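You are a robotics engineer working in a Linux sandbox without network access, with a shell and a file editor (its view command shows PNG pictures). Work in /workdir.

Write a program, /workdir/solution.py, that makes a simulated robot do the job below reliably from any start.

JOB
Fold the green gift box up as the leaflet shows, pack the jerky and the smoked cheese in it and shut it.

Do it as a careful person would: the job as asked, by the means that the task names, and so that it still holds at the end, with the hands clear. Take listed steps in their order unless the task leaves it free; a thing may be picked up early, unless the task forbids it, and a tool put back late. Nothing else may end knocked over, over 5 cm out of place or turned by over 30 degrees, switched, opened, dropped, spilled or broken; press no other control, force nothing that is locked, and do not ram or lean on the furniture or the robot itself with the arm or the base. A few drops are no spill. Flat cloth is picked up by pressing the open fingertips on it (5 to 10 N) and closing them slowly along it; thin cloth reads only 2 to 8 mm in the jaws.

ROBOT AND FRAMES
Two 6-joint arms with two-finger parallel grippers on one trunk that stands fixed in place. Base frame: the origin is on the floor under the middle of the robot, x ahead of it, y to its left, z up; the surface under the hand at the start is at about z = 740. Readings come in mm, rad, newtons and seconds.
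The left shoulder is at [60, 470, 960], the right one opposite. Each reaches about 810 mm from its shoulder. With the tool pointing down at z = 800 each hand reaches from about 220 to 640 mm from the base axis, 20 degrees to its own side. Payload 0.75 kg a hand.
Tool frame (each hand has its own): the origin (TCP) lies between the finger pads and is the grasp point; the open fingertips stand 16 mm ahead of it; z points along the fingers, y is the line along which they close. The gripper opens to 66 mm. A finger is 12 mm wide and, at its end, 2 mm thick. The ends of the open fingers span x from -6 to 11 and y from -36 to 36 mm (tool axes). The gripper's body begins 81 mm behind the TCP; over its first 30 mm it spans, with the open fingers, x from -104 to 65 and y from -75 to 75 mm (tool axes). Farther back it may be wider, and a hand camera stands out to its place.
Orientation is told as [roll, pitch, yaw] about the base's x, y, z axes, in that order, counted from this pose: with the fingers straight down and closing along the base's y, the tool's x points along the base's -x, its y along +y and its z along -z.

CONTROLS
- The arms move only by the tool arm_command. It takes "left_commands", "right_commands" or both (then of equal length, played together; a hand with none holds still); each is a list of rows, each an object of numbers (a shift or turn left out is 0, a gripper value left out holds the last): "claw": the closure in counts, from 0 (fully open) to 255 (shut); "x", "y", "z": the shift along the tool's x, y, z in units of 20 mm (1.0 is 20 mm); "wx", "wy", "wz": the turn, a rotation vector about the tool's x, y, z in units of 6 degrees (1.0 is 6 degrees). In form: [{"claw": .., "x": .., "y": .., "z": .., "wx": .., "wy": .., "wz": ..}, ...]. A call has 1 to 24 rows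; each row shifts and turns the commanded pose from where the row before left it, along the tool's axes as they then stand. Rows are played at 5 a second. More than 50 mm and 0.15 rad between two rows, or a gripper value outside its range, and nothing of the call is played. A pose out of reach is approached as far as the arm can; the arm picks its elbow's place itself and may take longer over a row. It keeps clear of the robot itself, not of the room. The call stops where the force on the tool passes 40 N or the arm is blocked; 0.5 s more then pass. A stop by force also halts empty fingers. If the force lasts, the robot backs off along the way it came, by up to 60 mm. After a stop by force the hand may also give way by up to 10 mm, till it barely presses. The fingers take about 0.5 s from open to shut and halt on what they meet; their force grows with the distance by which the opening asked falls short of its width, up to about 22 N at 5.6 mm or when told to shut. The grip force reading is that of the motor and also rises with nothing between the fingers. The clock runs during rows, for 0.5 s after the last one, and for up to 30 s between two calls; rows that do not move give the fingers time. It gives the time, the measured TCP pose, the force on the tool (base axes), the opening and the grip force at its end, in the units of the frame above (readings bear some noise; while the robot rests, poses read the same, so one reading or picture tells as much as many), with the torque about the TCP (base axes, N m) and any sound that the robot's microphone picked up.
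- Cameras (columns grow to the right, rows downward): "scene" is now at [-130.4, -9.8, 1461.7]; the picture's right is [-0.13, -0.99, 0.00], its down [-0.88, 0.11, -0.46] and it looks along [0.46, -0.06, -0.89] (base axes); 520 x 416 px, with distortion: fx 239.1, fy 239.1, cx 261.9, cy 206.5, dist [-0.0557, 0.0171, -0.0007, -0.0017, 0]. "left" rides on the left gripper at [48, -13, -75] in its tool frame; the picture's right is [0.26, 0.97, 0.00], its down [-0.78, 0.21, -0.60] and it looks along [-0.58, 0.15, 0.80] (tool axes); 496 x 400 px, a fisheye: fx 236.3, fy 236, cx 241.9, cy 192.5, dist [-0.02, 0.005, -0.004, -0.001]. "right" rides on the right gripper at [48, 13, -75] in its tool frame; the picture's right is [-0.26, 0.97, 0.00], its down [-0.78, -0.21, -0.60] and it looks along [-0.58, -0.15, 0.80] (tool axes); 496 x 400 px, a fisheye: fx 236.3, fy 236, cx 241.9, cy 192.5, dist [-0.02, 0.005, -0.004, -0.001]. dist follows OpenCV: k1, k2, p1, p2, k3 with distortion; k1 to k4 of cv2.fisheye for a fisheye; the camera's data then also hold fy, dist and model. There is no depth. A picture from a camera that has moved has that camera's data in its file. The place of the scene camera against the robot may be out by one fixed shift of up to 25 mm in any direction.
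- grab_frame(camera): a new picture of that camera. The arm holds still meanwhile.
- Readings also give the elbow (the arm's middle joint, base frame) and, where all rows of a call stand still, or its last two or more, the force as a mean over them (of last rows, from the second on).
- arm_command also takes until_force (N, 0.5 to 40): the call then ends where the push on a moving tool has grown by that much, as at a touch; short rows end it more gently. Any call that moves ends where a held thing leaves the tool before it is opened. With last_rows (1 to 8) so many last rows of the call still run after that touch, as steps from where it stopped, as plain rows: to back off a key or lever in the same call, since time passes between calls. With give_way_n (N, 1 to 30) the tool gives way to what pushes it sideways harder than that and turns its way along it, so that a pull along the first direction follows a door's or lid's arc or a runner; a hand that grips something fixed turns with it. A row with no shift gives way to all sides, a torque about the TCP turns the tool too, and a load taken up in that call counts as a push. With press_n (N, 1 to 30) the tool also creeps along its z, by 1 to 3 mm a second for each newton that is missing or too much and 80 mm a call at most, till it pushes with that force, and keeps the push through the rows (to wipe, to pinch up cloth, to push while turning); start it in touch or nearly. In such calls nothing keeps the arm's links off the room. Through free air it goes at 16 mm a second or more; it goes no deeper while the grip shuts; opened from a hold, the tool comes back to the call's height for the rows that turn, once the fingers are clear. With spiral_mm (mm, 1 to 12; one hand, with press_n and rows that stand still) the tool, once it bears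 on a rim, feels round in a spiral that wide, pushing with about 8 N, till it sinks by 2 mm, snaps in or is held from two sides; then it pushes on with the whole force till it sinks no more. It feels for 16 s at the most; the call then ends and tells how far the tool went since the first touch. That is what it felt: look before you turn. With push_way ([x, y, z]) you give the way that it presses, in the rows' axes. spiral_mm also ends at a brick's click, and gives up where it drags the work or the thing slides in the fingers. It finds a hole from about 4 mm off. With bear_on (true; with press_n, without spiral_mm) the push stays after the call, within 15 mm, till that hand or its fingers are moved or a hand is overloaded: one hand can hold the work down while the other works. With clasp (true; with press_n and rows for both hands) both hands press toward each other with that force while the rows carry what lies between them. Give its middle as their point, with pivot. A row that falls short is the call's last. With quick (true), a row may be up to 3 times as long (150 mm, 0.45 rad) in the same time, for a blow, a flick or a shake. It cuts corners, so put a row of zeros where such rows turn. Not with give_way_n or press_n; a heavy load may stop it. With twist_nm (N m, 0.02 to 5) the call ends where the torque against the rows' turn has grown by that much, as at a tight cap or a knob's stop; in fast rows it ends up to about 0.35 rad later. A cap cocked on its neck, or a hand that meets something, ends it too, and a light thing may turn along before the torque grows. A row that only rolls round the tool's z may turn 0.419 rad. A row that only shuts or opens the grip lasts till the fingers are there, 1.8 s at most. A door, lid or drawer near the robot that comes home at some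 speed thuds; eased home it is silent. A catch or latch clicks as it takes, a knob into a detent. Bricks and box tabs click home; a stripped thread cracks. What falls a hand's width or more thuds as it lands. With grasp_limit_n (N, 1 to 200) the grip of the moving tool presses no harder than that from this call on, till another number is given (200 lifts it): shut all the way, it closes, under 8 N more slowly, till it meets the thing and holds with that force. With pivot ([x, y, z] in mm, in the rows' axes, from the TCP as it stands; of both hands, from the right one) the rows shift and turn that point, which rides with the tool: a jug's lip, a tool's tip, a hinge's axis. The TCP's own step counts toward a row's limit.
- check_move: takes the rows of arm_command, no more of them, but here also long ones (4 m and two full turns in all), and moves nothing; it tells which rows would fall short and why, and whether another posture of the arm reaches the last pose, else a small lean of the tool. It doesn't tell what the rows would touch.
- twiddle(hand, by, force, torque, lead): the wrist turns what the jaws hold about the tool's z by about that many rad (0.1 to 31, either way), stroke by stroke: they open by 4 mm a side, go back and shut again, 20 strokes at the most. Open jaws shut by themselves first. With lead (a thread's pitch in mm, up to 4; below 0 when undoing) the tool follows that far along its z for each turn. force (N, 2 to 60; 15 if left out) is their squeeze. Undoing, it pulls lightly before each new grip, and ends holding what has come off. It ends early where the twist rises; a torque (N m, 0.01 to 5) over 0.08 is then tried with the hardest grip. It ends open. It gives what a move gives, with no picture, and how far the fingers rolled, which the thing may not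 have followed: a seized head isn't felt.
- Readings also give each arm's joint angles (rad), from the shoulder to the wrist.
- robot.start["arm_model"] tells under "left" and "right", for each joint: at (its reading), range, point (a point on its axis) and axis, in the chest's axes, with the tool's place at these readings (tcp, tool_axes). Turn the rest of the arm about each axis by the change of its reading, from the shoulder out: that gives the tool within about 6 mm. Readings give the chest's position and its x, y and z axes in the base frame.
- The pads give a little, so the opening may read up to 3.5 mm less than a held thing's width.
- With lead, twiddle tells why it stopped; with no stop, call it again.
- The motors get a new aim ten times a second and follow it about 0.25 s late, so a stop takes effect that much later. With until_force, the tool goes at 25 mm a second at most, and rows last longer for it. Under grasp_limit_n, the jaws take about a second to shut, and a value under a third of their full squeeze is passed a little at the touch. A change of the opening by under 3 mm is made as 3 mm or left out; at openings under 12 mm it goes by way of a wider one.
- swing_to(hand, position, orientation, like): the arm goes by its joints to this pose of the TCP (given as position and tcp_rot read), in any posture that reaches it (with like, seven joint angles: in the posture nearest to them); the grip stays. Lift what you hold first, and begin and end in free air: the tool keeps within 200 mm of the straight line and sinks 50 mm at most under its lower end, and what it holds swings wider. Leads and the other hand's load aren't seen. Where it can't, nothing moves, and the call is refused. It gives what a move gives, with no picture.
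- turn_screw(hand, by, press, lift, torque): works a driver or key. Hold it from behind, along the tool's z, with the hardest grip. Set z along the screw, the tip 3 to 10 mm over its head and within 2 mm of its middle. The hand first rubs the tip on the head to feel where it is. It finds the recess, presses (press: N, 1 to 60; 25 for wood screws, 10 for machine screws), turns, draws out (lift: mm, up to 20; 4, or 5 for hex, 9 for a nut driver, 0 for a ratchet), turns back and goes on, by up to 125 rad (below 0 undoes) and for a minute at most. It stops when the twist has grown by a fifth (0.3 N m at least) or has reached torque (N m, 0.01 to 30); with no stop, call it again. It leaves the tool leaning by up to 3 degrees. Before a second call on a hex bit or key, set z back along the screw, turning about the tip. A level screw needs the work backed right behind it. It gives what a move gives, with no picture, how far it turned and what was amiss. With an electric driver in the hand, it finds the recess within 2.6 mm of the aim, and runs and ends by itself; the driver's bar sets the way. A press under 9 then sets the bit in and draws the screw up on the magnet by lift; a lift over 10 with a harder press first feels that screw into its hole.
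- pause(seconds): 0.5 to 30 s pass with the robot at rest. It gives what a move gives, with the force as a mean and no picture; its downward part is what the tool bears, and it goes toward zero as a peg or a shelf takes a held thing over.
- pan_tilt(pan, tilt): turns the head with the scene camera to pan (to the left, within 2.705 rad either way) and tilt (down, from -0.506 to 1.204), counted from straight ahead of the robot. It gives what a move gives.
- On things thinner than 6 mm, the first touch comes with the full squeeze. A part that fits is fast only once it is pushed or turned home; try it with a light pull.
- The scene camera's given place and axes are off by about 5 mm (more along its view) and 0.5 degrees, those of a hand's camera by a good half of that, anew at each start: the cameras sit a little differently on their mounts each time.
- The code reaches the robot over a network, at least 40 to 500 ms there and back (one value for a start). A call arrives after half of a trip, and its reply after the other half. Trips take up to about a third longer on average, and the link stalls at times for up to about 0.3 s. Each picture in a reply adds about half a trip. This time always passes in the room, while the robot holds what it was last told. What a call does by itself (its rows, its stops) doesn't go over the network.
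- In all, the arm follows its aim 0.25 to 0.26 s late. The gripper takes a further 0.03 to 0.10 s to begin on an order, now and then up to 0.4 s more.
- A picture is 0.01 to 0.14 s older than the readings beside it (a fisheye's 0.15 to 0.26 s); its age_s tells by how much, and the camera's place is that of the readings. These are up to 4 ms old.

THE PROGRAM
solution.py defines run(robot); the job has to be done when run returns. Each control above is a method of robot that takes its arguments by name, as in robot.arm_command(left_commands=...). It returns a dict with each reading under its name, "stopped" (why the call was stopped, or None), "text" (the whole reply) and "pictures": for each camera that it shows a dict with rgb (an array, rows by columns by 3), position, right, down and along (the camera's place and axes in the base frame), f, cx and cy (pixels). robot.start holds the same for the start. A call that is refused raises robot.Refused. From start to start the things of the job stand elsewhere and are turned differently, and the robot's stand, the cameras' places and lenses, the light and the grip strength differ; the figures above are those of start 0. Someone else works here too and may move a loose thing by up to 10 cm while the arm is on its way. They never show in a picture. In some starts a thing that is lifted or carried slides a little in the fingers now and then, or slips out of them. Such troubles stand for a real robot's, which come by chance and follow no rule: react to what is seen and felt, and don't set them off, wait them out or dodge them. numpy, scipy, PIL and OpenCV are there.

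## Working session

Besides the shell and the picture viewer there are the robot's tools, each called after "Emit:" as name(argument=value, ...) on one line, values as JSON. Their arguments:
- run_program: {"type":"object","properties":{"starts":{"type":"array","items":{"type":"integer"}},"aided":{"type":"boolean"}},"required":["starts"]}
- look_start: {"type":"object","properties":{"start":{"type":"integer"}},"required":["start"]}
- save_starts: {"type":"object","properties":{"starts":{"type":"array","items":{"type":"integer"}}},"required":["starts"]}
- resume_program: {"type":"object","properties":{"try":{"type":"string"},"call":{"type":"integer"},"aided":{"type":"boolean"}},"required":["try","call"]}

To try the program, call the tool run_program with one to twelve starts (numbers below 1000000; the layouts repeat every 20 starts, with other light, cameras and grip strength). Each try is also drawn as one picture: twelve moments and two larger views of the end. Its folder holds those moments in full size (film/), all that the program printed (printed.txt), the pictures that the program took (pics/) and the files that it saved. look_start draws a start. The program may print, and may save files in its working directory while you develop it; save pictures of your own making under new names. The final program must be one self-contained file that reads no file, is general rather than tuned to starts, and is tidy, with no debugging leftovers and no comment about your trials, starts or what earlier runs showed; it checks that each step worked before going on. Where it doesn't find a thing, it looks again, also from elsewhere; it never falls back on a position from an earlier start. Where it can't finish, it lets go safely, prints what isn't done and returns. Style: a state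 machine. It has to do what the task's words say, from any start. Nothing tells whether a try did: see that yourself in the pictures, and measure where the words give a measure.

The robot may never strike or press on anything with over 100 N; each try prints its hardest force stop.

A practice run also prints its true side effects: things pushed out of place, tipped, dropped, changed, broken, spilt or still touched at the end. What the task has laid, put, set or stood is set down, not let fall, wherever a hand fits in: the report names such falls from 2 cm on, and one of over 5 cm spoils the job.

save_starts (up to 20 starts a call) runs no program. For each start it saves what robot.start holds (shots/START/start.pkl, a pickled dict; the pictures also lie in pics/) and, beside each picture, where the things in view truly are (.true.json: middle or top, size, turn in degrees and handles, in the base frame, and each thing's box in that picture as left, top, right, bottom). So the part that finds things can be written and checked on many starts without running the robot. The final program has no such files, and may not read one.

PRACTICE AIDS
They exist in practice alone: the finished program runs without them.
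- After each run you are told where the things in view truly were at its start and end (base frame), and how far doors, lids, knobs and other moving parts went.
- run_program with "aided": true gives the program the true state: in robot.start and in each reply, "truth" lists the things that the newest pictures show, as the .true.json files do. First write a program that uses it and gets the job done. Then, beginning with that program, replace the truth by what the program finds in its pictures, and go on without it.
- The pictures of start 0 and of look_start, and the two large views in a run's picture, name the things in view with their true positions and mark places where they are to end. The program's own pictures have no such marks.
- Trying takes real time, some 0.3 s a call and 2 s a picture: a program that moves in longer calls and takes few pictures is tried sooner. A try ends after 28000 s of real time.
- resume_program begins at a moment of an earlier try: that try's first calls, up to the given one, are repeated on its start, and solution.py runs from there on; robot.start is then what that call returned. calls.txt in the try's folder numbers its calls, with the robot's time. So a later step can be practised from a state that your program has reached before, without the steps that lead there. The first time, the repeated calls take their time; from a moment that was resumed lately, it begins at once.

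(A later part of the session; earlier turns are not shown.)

```bash
cd /workdir; cat dev/lib2.py; echo ------; cat solution.py
```

```text
from lib1 import *
rad=np.radians
def lean(az,deg,y):
    """fingers down, the wrist leaning deg toward azimuth az (deg)"""
    return frame([-np.sin(rad(deg))*np.cos(rad(az)),-np.sin(rad(deg))*np.sin(rad(az)),-np.cos(rad(deg))],y)
def rot(axis,deg): return Rot.from_rotvec(unit(axis)*rad(deg)).as_matrix()
U,V,Z=np.eye(3)
class B2(Bot):
    def path(s,a,pts,step=30,astep=0.1):
        cur=a.goal(); P=[]; f0=a.push; c0=a.claw
        for p,R,*f in pts:
            nx=s.W(p,R); Q=line(cur,nx,step,astep); cur=nx
            f1=s.Rb@np.array(f[0],float) if f and f[0] is not None else np.zeros(3)
            c1=f[1] if len(f)>1 else c0
            Q+=[Q[-1]]*int(max(0,np.ceil(np.linalg.norm(f1-f0)/4)-len(Q)))
            P+=[(p,R,f0+(f1-f0)*(i+1)/len(Q),c0+(c1-c0)*(i+1)/len(Q)) for i,(p,R) in enumerate(Q)]; f0=f1; c0=c1
        return P
    def go(s,a,pts,step=30,claw=None,wait=1,astep=0.1,**kw):
        if claw is not None: a.claw=claw
        r=s.play({a:s.path(a,pts,step,astep)},wait,**kw); s.flog(a); return r
    def both(s,l,r,step=30,wait=1,**kw):
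        r=s.play({s.L:s.path(s.L,l,step),s.R:s.path(s.R,r,step)},wait,**kw); s.flog(s.L); s.flog(s.R); return r
    def flog(s,a):
        if not a.push.any() and s.B(a.tip()[0])[2]>12:
            with open('flog.txt','a') as f: print(a.name,*a.dir.round(2),*((a.k.ik(*a.cmd,a.q)[0]-a.q)*1000).round(1),*a.q.round(3),file=f)
    def here(s,a): p,R=a.goal(); return s.B(p),s.Rb.T@R
    def ang(s,k): return s.T['green gift box '+{v:k for k,v in SHORT.items()}[k]]['now']
    def press(s,a,p,R,f,claw=None):
        p=np.array(p,float); a.frozen=False
        if s.here(a)[0][2]>p[2]+15: s.go(a,[(p+[0,0,14],R)],claw=claw,step=25,wait=0)
        s.go(a,[(p,R)],step=5,wait=0); a.frozen=True; a.dir=a.dir*0.3
        s.go(a,[(p,R,[0,0,-f])])
    def lift(s,a,h,claw=None):
        p,R=s.here(a); s.go(a,[(p,R)],wait=0); a.frozen=False; s.go(a,[(p+[0,0,h],R)],claw=claw,wait=0)
    def drag(s,c,yaw,f=10):
        L,R=s.L,s.R; pl=np.array([0,200,3.]); pr=np.array([0,-110,3.])
        Ol=s.Rb.T@frame(-Z,U); Or=s.Rb.T@lean(-110,25,-U)
        s.both([(pl+[0,0,60],Ol,None,255),(pl+[0,0,14],Ol)],[(pr+[0,0,60],Or,None,255),(pr+[0,0,14],Or)],step=40)
        s.both([(pl,Ol),(pl,Ol,-f*Z)],[(pr,Or),(pr,Or,-f*Z)],step=5); s.show('press',L,R)
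        tl,tr=s.B(L.tip()[0]),s.B(R.tip()[0]); Wl,Wr=s.Rb@Ol,s.Rb@Or
        y0=np.degrees(np.arctan2(s.Rb[1,0],s.Rb[0,0])); c0=s.c.copy(); c=np.r_[c,740.]
        n=int(max(np.linalg.norm(c-c0),abs(rad(yaw-y0))*200)/12)+1; P={L:[],R:[]}
        for t in np.arange(1,n+1)/n:
            for a,p,O in((L,tl,Wl),(R,tr,Wr)):
                w=c0+(c-c0)*t+rot(Z,y0+(yaw-y0)*t)@p; d=w-(P[a][-1][0] if P[a] else a.goal()[0]); d[2]=0
                P[a].append((w,O,-f*Z+0.45*f*unit(d)))
        s.play(P); s.setbox(c,yaw); s.show('drag',L,R)
        s.both([(*s.here(L),-f*Z)],[(*s.here(R),-f*Z)],wait=0)
        s.both([s.here(L),(s.here(L)[0]+60*Z,s.here(L)[1])],[s.here(R),(s.here(R)[0]+60*Z,s.here(R)[1])]); s.show('up',L,R)
    def stroke(s,a,H,o,Lp,sg,a0,top,P=20,d=7,tag=''):
        """H hinge point, o outward, sg: tool y = sg*o. inner fingertip stays pressed d inside the hinge"""
        def S(phi,g):
            t=rad(phi); y=np.cos(t)*o+np.sin(t)*Z; O=frame(np.sin(t)*o-np.cos(t)*Z,sg*y)
            return (*s.W(H-d*o+3*Z+g/2*y,O),-P*Z)
        edge=lambda al: np.array([Lp*np.cos(rad(al))+d,Lp*np.sin(rad(al))-1.5])
        h0=edge(a0)@[np.sin(rad(2)),np.cos(rad(2))]
        def geo(al):
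            e=edge(al); g=np.sqrt(e@e-h0*h0); return np.degrees(np.arctan2(e[1],e[0])-np.arctan2(h0,g)),g
        tab=np.array([geo(x) for x in np.arange(a0,110,1.)]); G=lambda p: np.interp(p,tab[:,0],tab[:,1])
        if not getattr(a,'frozen',False):
            p,O,_=S(-2,66); s.press(a,s.B(p),s.Rb.T@O,P,claw=0); s.show('press',a)
        a.claw=255; s.play({a:[S(-2,g) for g in np.linspace(66,G(-2),4)[1:]]},wait=2,grasp_limit_n=10); s.show('close',a)
        s.play({a:[S(p,G(p)) for p in np.linspace(-2,top,int(top/4)+2)[1:]]},wait=3); s.show('roll',a)
        a.claw=0; s.play({a:[(*a.goal(),-f*Z) for f in (12,4)]},wait=0); a.frozen=False
        s.play({a:[(S(p,66)[0]+min(8,4+4*i)*Z,S(p,66)[1],0*Z) for i,p in enumerate(np.linspace(top,-2,int(top/6)+2))]},wait=0); s.show('open',a)
    def sweep(s,a,H,o,Lp,sg,a0,hold=3):
        O=frame(-Z,sg*o)
        def P(al):
            t=rad(al); n=-np.sin(t)*o+np.cos(t)*Z; f=np.interp(al,[a0,a0+10,90,135],[1,3,3,5])
            if al<=90: p=(Lp*np.cos(t)+1.5)*o+max(3,Lp*np.sin(t)-16)*Z; F=-f*o
            else: p=(Lp-16)*(np.cos(t)*o+np.sin(t)*Z)+1.5*Z-1.5*n; F=f*n
            return (H+p-33*o,O,F)
        a.frozen=False
        s.go(a,[P(x) for x in np.linspace(a0,90,8)],step=10); s.show('sweep',a)
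        s.go(a,[P(x) for x in np.linspace(100,140,5)],step=10); s.call('pause',seconds=hold); s.show('sweep',a)
        s.go(a,[P(x)[:2] for x in (120,100,80)]+[(H+(Lp*.45-33)*o+(Lp+15)*Z,O)],step=15); s.show('back',a)
    def carry(s,a,p,O,c,yaw):
        p=np.array(p,float)
        s.travel(a,p+50*Z,O,0); s.go(a,[(p,O)]); a.claw=255; s.play({a:[a.goal()]*4},grasp_limit_n=15); s.show('pinch',a)
        s.go(a,[(p+3*Z,O)],wait=0); s.setbox(c,yaw); s.go(a,[(p+3*Z,O),(p,O)],step=15); s.show('carry',a)
        a.claw=0; s.play({a:[a.goal()]*2}); s.go(a,[(p+50*Z,O)]); s.show('off',a)
    def ear(s,a,su,sv,hold=3):
        H=np.array([su*86.5,sv*78.3,28])
        def P(al,dz=0,du=0):
            e=np.cos(rad(al))*sv*V-np.sin(rad(al))*su*U; x=su*e
            return (H+32*e+dz*Z+du*su*U,frame(-Z,np.cross(-Z,x)))
        s.travel(a,*P(0,50,5),100); s.go(a,[P(0,0,5)]); s.show('ear',a)
        a.claw=255; s.play({a:s.path(a,[P(0)])*4},grasp_limit_n=15); s.show('pinch',a)
        s.go(a,[P(x) for x in range(8,137,8)],astep=.142); s.call('pause',seconds=hold); s.show('turn',a)
        s.go(a,[P(x) for x in range(128,79,-8)],astep=.142,wait=0); a.claw=100; s.play({a:[a.goal()]*2}); s.go(a,[P(80,50)]); s.show('off',a)
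    def solve(s,a,p,R):
        best=None
        for roll in (0,-2,2):
            d=p-a.k.pt[0]; q0=a.k.at.copy(); p0=a.k.p-a.k.pt[0]
            q0[0]+=(np.arctan2(d[1],d[0])-np.arctan2(p0[1],p0[0]))*a.k.ax[0][2]; q0[1:]=[0.3,1.3,0,1.5,roll]
            q0[1:3]=a.k.at[1:3]; q0[4]=a.k.at[4]
            q,e=a.k.ik(p-16*R[:,2]-a.shift,R,q0,100); c=e*10+abs(q[3])
            if best is None or c<best[0]: best=(c,q-a.dq,e)
        return best[1:]
    def tpath(s,a,p,R,claw=None):
        p,R=s.W(p,R); q1,e=s.solve(a,p,R); p0,R0_=a.goal()
        if e>1: print('NOIK',p,e)
        T=np.linspace(0,1,41); Rs=[a.tip(a.qd+(q1-a.qd)*t)[1] for t in T]
        ang=max(np.linalg.norm(Rot.from_matrix(A.T@B_).as_rotvec()) for A,B_ in zip(Rs,Rs[1:]))*40
        n=int(max(ang/0.125,np.linalg.norm(p-p0)/40))+1
        return [(p0+(p-p0)*t,a.tip(a.qd+(q1-a.qd)*t)[1],np.zeros(3),a.claw if claw is None else claw) for t in np.arange(1,n+1)/n]
    def travel(s,a,p,R,claw=None,wait=1):
        r=s.play({a:s.tpath(a,p,R,claw)},wait); s.flog(a); return r
    def chain(s,F,T,I,r,off=1.5):
        """point on the outer face of the inner wall, r from its hinge"""
        d=lambda a: -np.cos(rad(a))*V+np.sin(rad(a))*Z
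        return -81.6*V+1.5*Z+53.1*d(F)+6.6*d(F+T)+r*d(F+T+I)+off*d(F+T+I-90)
    def raise_front(s,a,u,hold=2):
        O=lean(-90,14,V); y=O[:,1]; W=lambda v,z,f=0: (np.array([u,v,z])+33*y,O,f*V)
        s.travel(a,*W(-212,55)[:2],0); s.go(a,[W(-205,14),W(-202,1)],step=10); s.show('pre',a)
        s.go(a,[W(-190,2,2),W(-187,14,3),W(-181,30,2)],step=6); s.show('raise',a)
        O=lean(-90,28,V); y=O[:,1]
        s.go(a,[W(-160,52,1.5),W(-130,66,1.5),W(-96,68,2)],step=12); s.call('pause',seconds=hold); s.show('raise',a)
        s.go(a,[W(-140,62),W(-190,60)],step=20); s.show('off',a)
    def rollover(s,a,u,pitch=0,r=38):
        K=np.array([(22,8,8,32),(38,13,13,34),(54,18,18,36),(62,30,30,38),(76,37,37,42),(86,45,47,30),(87,58,60,22),(88,72,74,14),(89,84,84,6),(90,88,88,0)],float)
        P=[]
        for t in np.arange(0,len(K)-0.99,1/3):
            F,T,I,ln=[np.interp(t,range(len(K)),c) for c in K.T]; O=lean(-90,ln,V); y=O[:,1]; O=rot(y,-pitch)@O
            A=s.chain(F,T,I,r); n=-np.sin(rad(F))*V-np.cos(rad(F))*Z
            g=(1.5-(A+81.6*V-1.5*Z)@n)/(-y@n); g=np.interp(t,[1,2.5,3.3,4],[0,45,52,g]) if t<4 else g
            P.append((u*U+A-g/2*y,O,np.interp(t,[0,1,4,5],[0,1.5,1.5,0])*V,255*(1-g/66)))
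        s.travel(a,P[0][0]+[0,-25,10],P[0][1],255); s.go(a,P[:1]); s.show('pre',a)
        for i in range(1,len(P),3):
            s.go(a,P[i:i+3],step=12); s.show('over',a)
            if i in(13,19): s.look('left')
        a.claw=255; s.play({a:[a.goal()]*4},grasp_limit_n=200); s.show('squeeze',a); s.look('left')
        a.claw=100; s.play({a:[a.goal()]*3}); s.show('open',a); s.lift(a,60); s.show('off',a)
    def plough(s,a,u,hold=3,ln=42,g=32):
        O=lean(-90,ln,V); H=np.array([u,-141.3,0])+g/2*O[:,1]
        def P(al,r=39):
            t=rad(al); n=np.sin(t)*V+np.cos(t)*Z; f=np.interp(al,[0,20,90,135],[1,2,3,4]); h=3.3*(V+np.cos(t)*-V+np.sin(t)*Z)
            Q=lean(-90,np.interp(al,[60,130],[ln,54]),V)
            return (H+g/2*(Q[:,1]-O[:,1])+h+r*(-np.cos(t)*V+np.sin(t)*Z)+1.5*Z-1.5*n*min(1,al/20),Q,f*n)
        s.travel(a,H+[0,-66,50],O,255*(1-g/66)); s.go(a,[(H+[0,-64,14],O),(H+[0,-61,1.5],O)],step=10); s.show('pre',a)
        s.go(a,[P(0,42)],step=6); s.show('plough',a)
        s.go(a,[P(x) for x in np.linspace(15,90,6)],step=10); s.show('plough',a)
        s.go(a,[P(x) for x in np.linspace(100,145,4)],step=10); s.call('pause',seconds=hold); s.show('plough',a)
        s.go(a,[P(x)[:2] for x in (120,90,60)]+[(H+[0,-50,40],O)],step=15); s.show('back',a)
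    def hoist(s,a,u):
        def P(F,d,back=0): O=lean(-90,90-d,V); return (u*U+s.chain(F,0,d-F,18,0)-back*O[:,2],O)
        s.travel(a,*P(0,80,50),80); s.go(a,[P(0,80)]); a.claw=255; s.play({a:[a.goal()]*4},grasp_limit_n=15); s.show('pinch',a)
        s.go(a,[P(F,min(90,80+F)) for F in (10,20,30,40,45)],step=10,wait=5); s.show('hoist',a)
        s.go(a,[P(F,90) for F in (35,22)],step=10,wait=0); a.claw=0; s.play({a:[a.goal()]*3}); s.show('open',a)
    def curl(s,a,u,r=40):
        def C(v,z,ln,g,f=0): O=lean(-90,ln,V); return (np.array([u,v,z])+g/2*O[:,1],O,f*V,255*(1-g/66))
        s.go(a,[C(-165,20,44,66),C(-152,1,44,66)],step=10); s.show('pre',a)
        s.go(a,[C(-138,1,44,66,3)],step=5); s.show('touch',a)
        s.go(a,[C(-137,10,44,66,3),C(-128,14,44,66,2)],step=4); s.show('raise',a)
        s.go(a,[C(-110,30,44,66,2)],step=10); s.show('raise',a)
        s.go(a,[C(-96,42,44,66,2),C(-89,46,44,66,2)],step=10); s.show('raise',a)
        for F,T,I,ln in [(82,40,40,42),(84,52,52,34),(85,63,63,27),(86,73,73,20),(87,82,82,12),(88,87,87,5),(90,90,88,2)]:
            y=lean(-90,ln,V)[:,1]; A=s.chain(F,T,I,r); n=-np.sin(rad(F))*V-np.cos(rad(F))*Z
            g=(1.5-(A+81.6*V-1.5*Z)@n)/(-y@n); o=A-g*y
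            s.go(a,[C(o[1],o[2],ln,g,2)],step=6); s.show('over',a)
        a.claw=255; s.play({a:[a.goal()]*4},grasp_limit_n=200); s.show('squeeze',a); s.look('right')
        a.claw=100; s.play({a:[a.goal()]*3}); s.show('open',a); s.lift(a,70); s.show('off',a)
    def hook(s,a,u,i0=9,hold=3,ln=12,g=40):
        O=lean(-90,ln,V); y=O[:,1]; d=lambda x: -np.cos(rad(x))*V+np.sin(rad(x))*Z
        def P(F,T,I,r,N,A):
            D=F+T+I; p=s.chain(F,T,I,r) if r<50 else s.chain(F,T,I,50.2)+8*O[:,2]
            p[2]=max(p[2],1); return (u*U+p+g/2*y,O,N*d(D+90)+A*d(D))
        p0=P(0,0,i0,50,0,0)[0]
        s.travel(a,p0+[0,-12,50],O,255*(1-g/66)); s.go(a,[(p0+[0,-12,12],O),(p0+[0,-10,0],O)],step=10); s.show('pre',a)
        s.go(a,[P(0,0,i0,50,0,-5)],step=4); s.show('touch',a)
        s.go(a,[P(0,2,20,50,2,-7),P(0,3,32,50,3,-7)],step=5); s.show('hook',a)
        s.go(a,[P(0,3,45,50,3,-6),P(0,3,60,50,3,-4),P(0,3,75,42,3,-3),P(0,3,85,35,4,-2)],step=7); s.show('hook',a)
        s.go(a,[P(20,3,87,35,4,0),P(35,3,88,35,4,0),P(50,3,88,35,4,0)],step=8); s.show('lift',a)
        s.go(a,[P(35,4,103,35,4,0),P(22,5,118,35,4,0),P(13,6,135,35,4,0)],step=8); s.call('pause',seconds=hold); s.show('down',a)
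        s.go(a,[P(20,4,110,35,0,0),P(22,3,80,35,0,0),P(20,3,55,40,0,0)],step=15); s.show('back',a)
    def curl(s,a,u,r=40):
        def C(v,z,ln,g,f=0,pitch=0): O=lean(-90,ln,V); O=rot(O[:,1],-pitch)@O; return (np.array([u,v,z])+g/2*O[:,1],O,f*V,255*(1-g/66))
        s.go(a,[C(-165,30,30,66),C(-155,5,44,66)],step=12); s.show('pre',a)
        s.go(a,[C(-132,8,44,66,1),C(-112,28,45,66,2)],step=10); s.show('raise',a)
        s.go(a,[C(-96,42,46,66,2),C(-87.5,46,46,66,3)],step=10); s.show('raise',a)
        for F,T,I,ln,pt in [(85,3,80,44,0),(85,5,100,36,0),(85,10,120,28,4),(86,30,125,20,8),(87,55,112,12,12),(88,80,95,6,15),(90,90,88,2,15)]:
            y=lean(-90,ln,V)[:,1]; A=s.chain(F,T,I,r); n=-np.sin(rad(F))*V-np.cos(rad(F))*Z
            g=(1.5-(A+81.6*V-1.5*Z)@n)/(-y@n); o=A-g*y
            s.go(a,[C(o[1],o[2],ln,g,2,pt)],step=6); s.show('over',a)
        a.claw=255; s.play({a:[a.goal()]*4},grasp_limit_n=200); s.show('squeeze',a); s.look('right')
        a.claw=100; s.play({a:[a.goal()]*3}); s.show('open',a); s.lift(a,70); s.show('off',a)
    def hook(s,a,u,hold=3,r=22):
        d=lambda x: -np.cos(rad(x))*V+np.sin(rad(x))*Z
        def C(p,ln,g,f=0*Z): O=lean(-90,ln,V); return (u*U+p+g/2*O[:,1],O,f,255*(1-g/66))
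        Q=lambda v,z: v*V+z*Z
        def G(F,D,f=0*Z): return (u*U+s.chain(F,0,D-F,r,0),lean(-90,90-D,V),f)
        s.travel(a,*C(Q(-205,50),44,26)[:2],255*(1-26/66)); s.go(a,[C(Q(-205,14),44,26),C(Q(-202,1),44,26)],step=10); s.show('pre',a)
        s.go(a,[C(Q(-168,1),44,26,V)]+[C(s.chain(F,3,11,r),44,26,2*d(F+100)) for F in(8,20,30)],step=9); s.show('ramp',a)
        s.go(a,[C(s.chain(30,3,11,r),44,g) for g in(14,3,0)],wait=3,grasp_limit_n=200); s.show('pinch',a)
        s.go(a,[G(15,44),G(0,44),G(0,44,-10*Z)],step=10); s.show('down',a)
        s.go(a,[G(0,D,-10*Z) for D in range(52,93,8)],astep=.142); s.show('turn',a)
        s.go(a,[G(F,90,3*d(F+90)) for F in(0,12,25,38,48)],step=12); s.show('hoist',a)
        s.go(a,[G(F,90) for F in(32,15)],step=16,wait=0)
        s.go(a,[C(s.chain(15,0,75,r),0,g) for g in(18,34)]); s.show('open',a)
        s.go(a,[C(s.chain(F,T,I,r),ln,34,6*d(F+I+90)) for F,T,I,ln in((15,3,90,3),(14,4,105,6),(13,5,120,9),(12,6,136,12))],step=8); s.call('pause',seconds=hold); s.show('push',a)
        s.go(a,[C(s.chain(F,3,I,r),12,g) for F,I,g in((18,110,40),(22,80,50),(20,55,66))],step=15); s.show('back',a)
    def sweep(s,a,H,o,Lp,sg,a0,top=152,hold=3):
        O=frame(-Z,sg*o); r=Lp-13
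        def P(al,k=1):
            t=rad(al); n=-np.sin(t)*o+np.cos(t)*Z; f=k*np.interp(al,[a0,a0+10,90,132,150],[1,3,3,5,9])
            if al<=90: p=(Lp*np.cos(t)+1.5)*o+max(3,Lp*np.sin(t)-13)*Z; F=-f*o
            else: p=r*(np.cos(t)*o+np.sin(t)*Z)+1.5*Z-1.5*n; F=f*n
            return (H+p-33*o,O,F)
        def angle():
            p=s.B(a.tip()[0])+33*o-H-1.5*Z; return np.degrees(np.arctan2(p[2],p@o)+np.arcsin(1.5/np.hypot(p[2],p@o))),np.hypot(p[2],p@o)
        a.frozen=False
        s.go(a,[P(x) for x in np.linspace(a0,90,8)],step=10); s.show('sweep',a)
        s.go(a,[P(x) for x in np.linspace(100,top-3,5)],step=10); aim=top-3
        for i in range(3):
            e=top-angle()[0]; s.show('at %.0f r%.0f'%angle(),a)
            if e<1.5: break
            aim+=e; s.go(a,[P(aim)])
        s.call('pause',seconds=hold); s.show('at %.0f r%.0f'%angle(),a)
        s.go(a,[P(x,0) for x in (130,110,90)]+[(H+(Lp*.3-33)*o+(Lp+15)*Z,O)],step=15); s.show('back',a)
    def ear(s,a,su,sv,hold=3,a0=-20,top=152):
        H=np.array([su*86.5,sv*78.3,32])
        def P(al,dz=0):
            e=np.cos(rad(al))*sv*V-np.sin(rad(al))*su*U; x=su*e
            return (H+34*e+dz*Z,frame(-Z,np.cross(-Z,x)))
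        s.travel(a,*P(a0,45),60); s.go(a,[P(a0)]); s.show('ear',a)
        a.claw=255; s.play({a:s.path(a,[P(a0)])*4},grasp_limit_n=15); s.show('pinch',a)
        s.go(a,[P(x) for x in np.linspace(a0,top,int((top-a0)/8)+2)[1:]],astep=.142); s.call('pause',seconds=hold); s.show('turn',a)
        s.go(a,[P(x) for x in np.linspace(top,90,9)[1:]],astep=.142,wait=0); a.claw=100; s.play({a:[a.goal()]*2}); s.go(a,[P(90,45)]); s.show('off',a)
    def C(s,u,v,z,ln,g,f=0*Z,pitch=0):
        O=lean(-90,ln,V); O=rot(O[:,1],-pitch)@O; return (np.array([u,v,z])+g/2*O[:,1],O,f,255*(1-g/66))
    def curl(s,a,u,r=40):
        C=lambda v,z,ln,g,f=0,pt=0: s.C(u,v,z,ln,g,f*V,pt)
        P=[C(-165,30,30,66),C(-155,5,44,66),C(-132,8,44,66,1),C(-112,28,45,66,2),C(-96,42,46,66,2),C(-87.5,46,46,66,3)]
        s.go(a,P,step=10); s.show('raise',a); P=[]
        for F,T,I,ln,pt in [(85,3,80,44,0),(85,5,100,36,0),(85,10,120,28,4),(86,30,125,20,8),(87,50,118,10,10),(88,55,118,2,10)]:
            y=lean(-90,ln,V)[:,1]; A=s.chain(F,T,I,r); n=-np.sin(rad(F))*V-np.cos(rad(F))*Z
            g=(1.5-(A+81.6*V-1.5*Z)@n)/(-y@n); o=A-g*y; P.append(C(o[1],o[2],ln,g,2,pt))
        s.go(a,P,step=6); s.show('over',a)
    def hold(s,a,p,O,f,up=12):
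        p=np.array(p,float)
        if a.push.any(): s.lift(a,up)
        s.go(a,[(p+up*Z,O)],wait=0); s.press(a,p,O,f)
    def ramp(s,a,u,r=22,top=50):
        d=lambda x: -np.cos(rad(x))*V+np.sin(rad(x))*Z
        C=lambda p,f=0*Z,g=30: s.C(u,p[1],p[2],44,g,f)
        Q=lambda v,z: v*V+z*Z
        s.travel(a,*C(Q(-205,50))[:2],255*(1-30/66)); s.go(a,[C(Q(-205,14)),C(Q(-202,1))],step=10); s.show('pre',a)
        s.go(a,[C(Q(-168,1),V)]+[C(s.chain(F,4,22,r),2*d(F+115),40) for F in np.linspace(8,top,4)],step=9,wait=5); s.show('ramp',a)
        s.go(a,[C(s.chain(F,0,14,r+4),g=40) for F in (30,14)],step=15,wait=0); s.go(a,[C(Q(-172,1),g=40)],wait=0); s.show('down',a)
    def plough(s,a,u,r=27,top=100,hold=3):
        d=lambda x: -np.cos(rad(x))*V+np.sin(rad(x))*Z
        def C(T,I,f,g=36):
            p=s.chain(0,T,I,r); return s.C(u,p[1],max(p[2],1),np.interp(T+I,[60,130],[44,52]),g,f*d(T+I+90))
        s.go(a,[C(0,10,1),C(8,30,4)]+[C(T,38,6) for T in np.linspace(20,top,7)],step=7); s.call('pause',seconds=hold); s.show('plough',a)
        s.go(a,[C(80,30,0),C(60,18,0),C(40,12,0,50)],step=15); s.show('back',a)
    def curl(s,a,u,r=36):
        C=lambda v,z,ln,g,f=0,pt=0: s.C(u,v,z,ln,g,f*V,pt)
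        P=[C(-165,14,44,66),C(-152,2,44,66),C(-132,5,44,66,1),C(-112,26,45,66,2),C(-96,40,46,66,2),C(-87,44,46,66,3)]
        s.go(a,P,step=10); s.show('raise',a)
        for F,T,I,ln,pt in [(86,62,22,44,0),(87,75,30,36,0),(88,88,38,28,2),(89,90,55,18,4),(90,88,70,8,6),(90,88,82,2,6)]:
            y=lean(-90,ln,V)[:,1]; A=s.chain(F,T,I,r); n=-np.sin(rad(F))*V-np.cos(rad(F))*Z
            g=(1.5-(A+81.6*V-1.5*Z)@n)/(-y@n); o=A-g*y
            s.go(a,[C(o[1],o[2],ln,g,2,pt)],step=6); s.show('over',a)
    def curl(s,a,u,r=40):
        C=lambda v,z,ln,g,f=0*Z,pt=0: s.C(u,v,z,ln,g,f,pt)
        P=[C(-165,14,44,66),C(-152,2,44,66),C(-132,5,44,66,V),C(-112,26,45,66,2*V),C(-96,40,46,66,2*V),C(-87,44,46,66,3*V)]
        s.go(a,P,step=10); s.show('raise',a); P=[]
        for F,T,I,ln,pt in [(86,62,22,44,0),(87,75,30,36,0),(88,88,38,26,2),(89,90,50,14,4)]:
            y=lean(-90,ln,V)[:,1]; A=s.chain(F,T,I,r); n=-np.sin(rad(F))*V-np.cos(rad(F))*Z
            g=(1.5-(A+81.6*V-1.5*Z)@n)/(-y@n); o=A-g*y
            P.append(C(o[1],o[2],ln,g,2*V-4*Z,pt))
        s.go(a,P,step=6); s.show('over',a)
        for F,T,I,ln in [(90,86,66,9),(90,82,80,5),(90,80,92,2)]:
            y=lean(-90,ln,V)[:,1]; A=s.chain(F,T,I,r); g=(A[1]+83.1)/y[1]; o=A-g*y
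            s.go(a,[C(o[1],o[2],ln,g-3,V,6)],step=6,wait=2); s.show('close',a)
------
import sys; sys.path.insert(0,'/workdir/dev')
from lib2 import *
def run(robot):
    b=B2(robot,pickle.load(open('/workdir/dev/cal0.pkl','rb'))); L,R=b.L,b.R; b.watch='Ls Rs LFe RFe F T I'.split(); b.rebox()
    print(b.last['text'][:400]); print({k:v for k,v in b.last.items() if k not in('text','truth','pictures') and 'left' not in k and 'right' not in k})
    r=b.call('check_move',right_commands=[dict(z=0.2)]*5); print(r.get('text'))
    b.lift(L,8); b.go(L,[(b.here(L)[0]+[0,40,70],b.here(L)[1])],wait=0)
    def W(z,g,ln,gc=None): C=b.C(0,-83,z,ln,g,0*Z,6); return C[:3]+(255*(1-(g if gc is None else gc)/66),)
    def sh(t): b.show(t+' %.0f'%np.degrees(np.arcsin(R.tip()[1][2,1])),R)
    sh('now')
    b.go(R,[W(14,28,0)],wait=2); sh('loose')
    b.go(R,[W(14,22,0,0)],wait=3); sh('squeeze')
    b.go(R,[W(14,18,5,0)],wait=3); sh('rock')
    b.go(R,[W(14,14,10,0)],wait=3); sh('rock')
    b.go(R,[W(14,10,0,0)],wait=3); sh('back'); b.mark('back')
    b.go(R,[W(14,30,0)],wait=3); sh('open'); b.look('right')
```

View /workdir/start0/pics/000_scene.png

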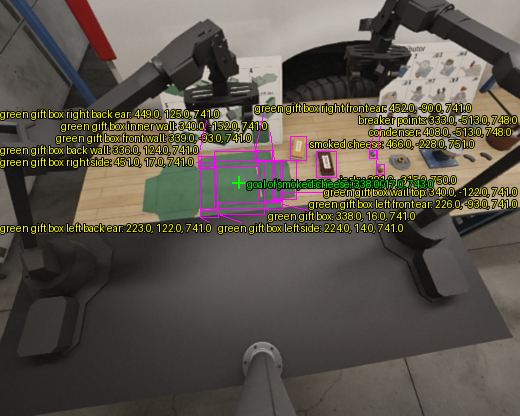

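```bash
cd /workdir; cat runs/040_start0/printed.txt | cut -c1-260; echo; cat runs/038_start0/printed.txt | cut -c1-260; ls runs/040_start0/pics runs/038_start0/pics runs/039_start0/pics; cat dev/dry.py; cat dev/clear.py
```

```text
clock: 380.1
left_position: [350.1, 135.4, 755.3]
left_tcp_rot: [-0.558, -0.04, -0.089]
left_ft_force: [-1.8, -0.8, 17.1]
left_mean force: [-1.04, -0.84, 16.09]
left_wrist_torque: [-0.09, 0.13, -0.05]
left_opening: 0.0
left_grip_force: 8.5
left_joint angles: [0.663, 0.574, 0.0, 2.012, 1.175, 0.48, -0.487]
left_elbow: [228.1, 338.9, 1179.1]
right_position: [335.8, 45.2, 781.4]
right_tcp_rot: [0.026
{'stopped': None, 'clock': 380.1, 'chest position': [-0.3, -0.0, 959.9], 'chest axes': [[1.0, 0.0, 0.0002], [0.0, 1.0, 0.0001], [-0.0002, -0.0001, 1.0]], 'head pan, tilt': [-0.127, 1.087]}
every row is in reach
182 now 1    r tip[ -2.3 -71.   25.3] e[-1.3  8.3 11.3] F[-5 -8  3] o19 box[0 0 2] y0 t0 Ls=90 Rs=90 LFe=90 RFe=90 F=89 T=95 I=66
183 loose 2  r tip[  1.6 -64.2  26.5] e[ 1.6  4.8 12.5] F[ -8 -17   2] o27 box[3 4 2] y1 t0 Ls=90 Rs=90 LFe=90 RFe=90 F=88 T=94 I=56
184 squeeze 2 r tip[  1.6 -64.7  26.8] e[ 1.6  7.3 12.8] F[ 7 15 -4] o18 box[3 7 2] y1 t0 Ls=90 Rs=90 LFe=90 RFe=90 F=89 T=94 I=67
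185 rock 6   r tip[  2.  -67.9  27.2] e[ 2.   6.2 12.4] F[ 7 16 -4] o18 box[3 5 4] y1 t2 Ls=90 Rs=90 LFe=90 RFe=90 F=89 T=93 I=69
186 rock 11  r tip[  2.4 -70.5  27.5] e[ 2.4  5.6 12.2] F[ 7 14 -4] o18 box[ 4  4 11] y1 t7 Ls=90 Rs=90 LFe=90 RFe=90 F=89 T=92 I=69
187 back 2   r tip[  4.8 -72.1  28.7] e[ 4.8  5.9 14.7] F[ -6 -15   4] o18 box[7 0 2] y0 t0 Ls=90 Rs=90 LFe=90 RFe=90 F=89 T=92 I=70
MARK back 187
188 open 1   r tip[  5.2 -63.9  28. ] e[ 5.2  4.1 14. ] F[ -7 -17   4] o30 box[8 3 2] y0 t0 Ls=89 Rs=90 LFe=90 RFe=90 F=88 T=89 I=56

171 raise    r tip[ -1.8 -65.   64.1] e[-1.8 -0.9 -3.7] F[ -6 -11   2] o66 box[0 0 1] y0 t0 Ls=85 Rs=87 LFe=88 RFe=88 F=77 T=58 I=23
172 over     r tip[ -3.9 -63.8  18.9] e[-3.9  2.2 -2.2] F[ -4 -10   4] o36 box[0 0 1] y0 t0 Ls=90 Rs=90 LFe=90 RFe=90 F=88 T=89 I=53
176 deep     r tip[ -5.2 -63.7   4.3] e[-5.2  0.3 -4.7] F[ -7 -16   5] o40 box[ 0 -2  1] y0 t0 Ls=90 Rs=90 LFe=90 RFe=90 F=88 T=95 I=47
177 close    r tip[ -3.4 -66.8   6.4] e[-3.4  1.7 -2.6] F[ 9 18 -6] o35 box[ 2 -4  4] y0 t1 Ls=90 Rs=90 LFe=90 RFe=90 F=88 T=82 I=66
178 close    r tip[ -3.3 -70.2   6.7] e[-3.3  2.3 -2.3] F[ 8 19 -5] o35 box[ 2 -7  5] y0 t1 Ls=90 Rs=90 LFe=90 RFe=90 F=88 T=82 I=67
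179 close    r tip[ -3.  -73.7   6.9] e[-3.   1.8 -2.1] F[ 8 18 -6] o35 box[  2 -10   5] y0 t1 Ls=90 Rs=90 LFe=90 RFe=90 F=88 T=80 I=68
180 close    r tip[ -3.2 -76.    7.2] e[-3.2  2.5 -1.8] F[ 8 18 -6] o33 box[  2 -12   5] y0 t1 Ls=90 Rs=90 LFe=90 RFe=90 F=87 T=75 I=75
181 squeeze  r tip[ -1.7 -80.    6.1] e[-1.7 -1.7 -2.9] F[ 1  3 -4] o33 box[  4 -16   3] y0 t1 Ls=90 Rs=90 LFe=90 RFe=90 F=87 T=74 I=76
MARK squeezed 181
182 push     r tip[ -1.7 -80.5   4.2] e[-1.7 -2.2 -4.8] F[ 4 10  7] o33 box[  4 -16   1] y0 t0 Ls=90 Rs=90 LFe=90 RFe=90 F=87 T=72 I=78
183 open     r tip[ -1.9 -81.9   5. ] e[-1.9 -3.6 -4. ] F[-3 -5  0] o42 box[  4 -21   2] y0 t0 Ls=90 Rs=90 LFe=89 RFe=89 F=85 T=72 I=62
MARK rolled 186
runs/038_start0/pics:
227_right.json
227_right.png

runs/039_start0/pics:
224_right.json
224_right.png

runs/040_start0/pics:
232_right.json
232_right.png
import sys,importlib.util; sys.path.insert(0,'/workdir/dev')
import lib2,lib1
from lib2 import *
os.makedirs('/tmp/dry',exist_ok=True); os.chdir('/tmp/dry')
class Fake:
    Refused=RuntimeError
    def __init__(s):
        s.start={'clock':1}
        if len(sys.argv)>1:
            s.start=pickle.load(open('/workdir/runs/004_start0/log.pkl','rb'))[0][3]; s.start['truth']=[{'name':'green gift box','centre':[338,16,741],'yaw':1}]
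def call(s,f,**kw):
    s.n+=1
    for k,rows in kw.items():
        if k.endswith('commands') and f=='arm_command':
            for r in rows:
                if r and (np.linalg.norm([r['x'],r['y'],r['z']])>2.5 or np.linalg.norm([r['wx'],r['wy'],r['wz']])*rad(6)>0.15): print('ROW TOO LONG',s.n,k,r)
    for a in s.arms.values(): a.q=a.qd.copy(); a.open=66*(1-a.claw/255)
    return dict(stopped=None,pictures={'left':0,'right':0,'scene':0})
Bot.call=call; Bot.rebox=lambda s:None; Bot.mark=lambda s,t:print('MARK',t,s.n); Bot.show=lambda s,*a,**k:None; B2.flog=lambda s,a:None
sp=importlib.util.spec_from_file_location('sol','/workdir/solution.py'); m=importlib.util.module_from_spec(sp); sp.loader.exec_module(m); m.run(Fake())
import numpy as np
def hand_pts(op):
    P=[(x,y,z) for x in np.linspace(-104,65,8) for y in np.linspace(-75,75,7) for z in (-97,-127,-160) if not(x<-60 and abs(y)>51)]
    for s in(1,-1):
        for z,t,x0,x1 in((0,2,-5,6),(-20,11,-7,12),(-45,23,-10,25),(-71,35,-15,45),(-97,35,-15,50)):
            P+=[(x,s*(op/2+y),z) for x in(x0,x1) for y in(0,t)]
    return np.array(P,float)
def dist(Q,p,R,op):
    q=(Q-p)@R
    def box(lo,hi): return np.linalg.norm(np.maximum(np.maximum(np.array(lo)-q,q-np.array(hi)),0),axis=1).min()
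    return min(box([-60,-75,-170],[65,75,-97]),box([-104,-51,-170],[65,51,-97]),box([-15,-op/2-35,-97],[48,op/2+35,-60]),box([-9,-op/2-20,-60],[25,op/2+20,-25]),box([-6,-op/2-6,-25],[10,op/2+6,0]))
def clear(A,B):
    PA=hand_pts(A[2])@A[1].T+A[0]; PB=hand_pts(B[2])@B[1].T+B[0]
    return min(dist(PA,*B),dist(PB,*A)),PA,PB
```

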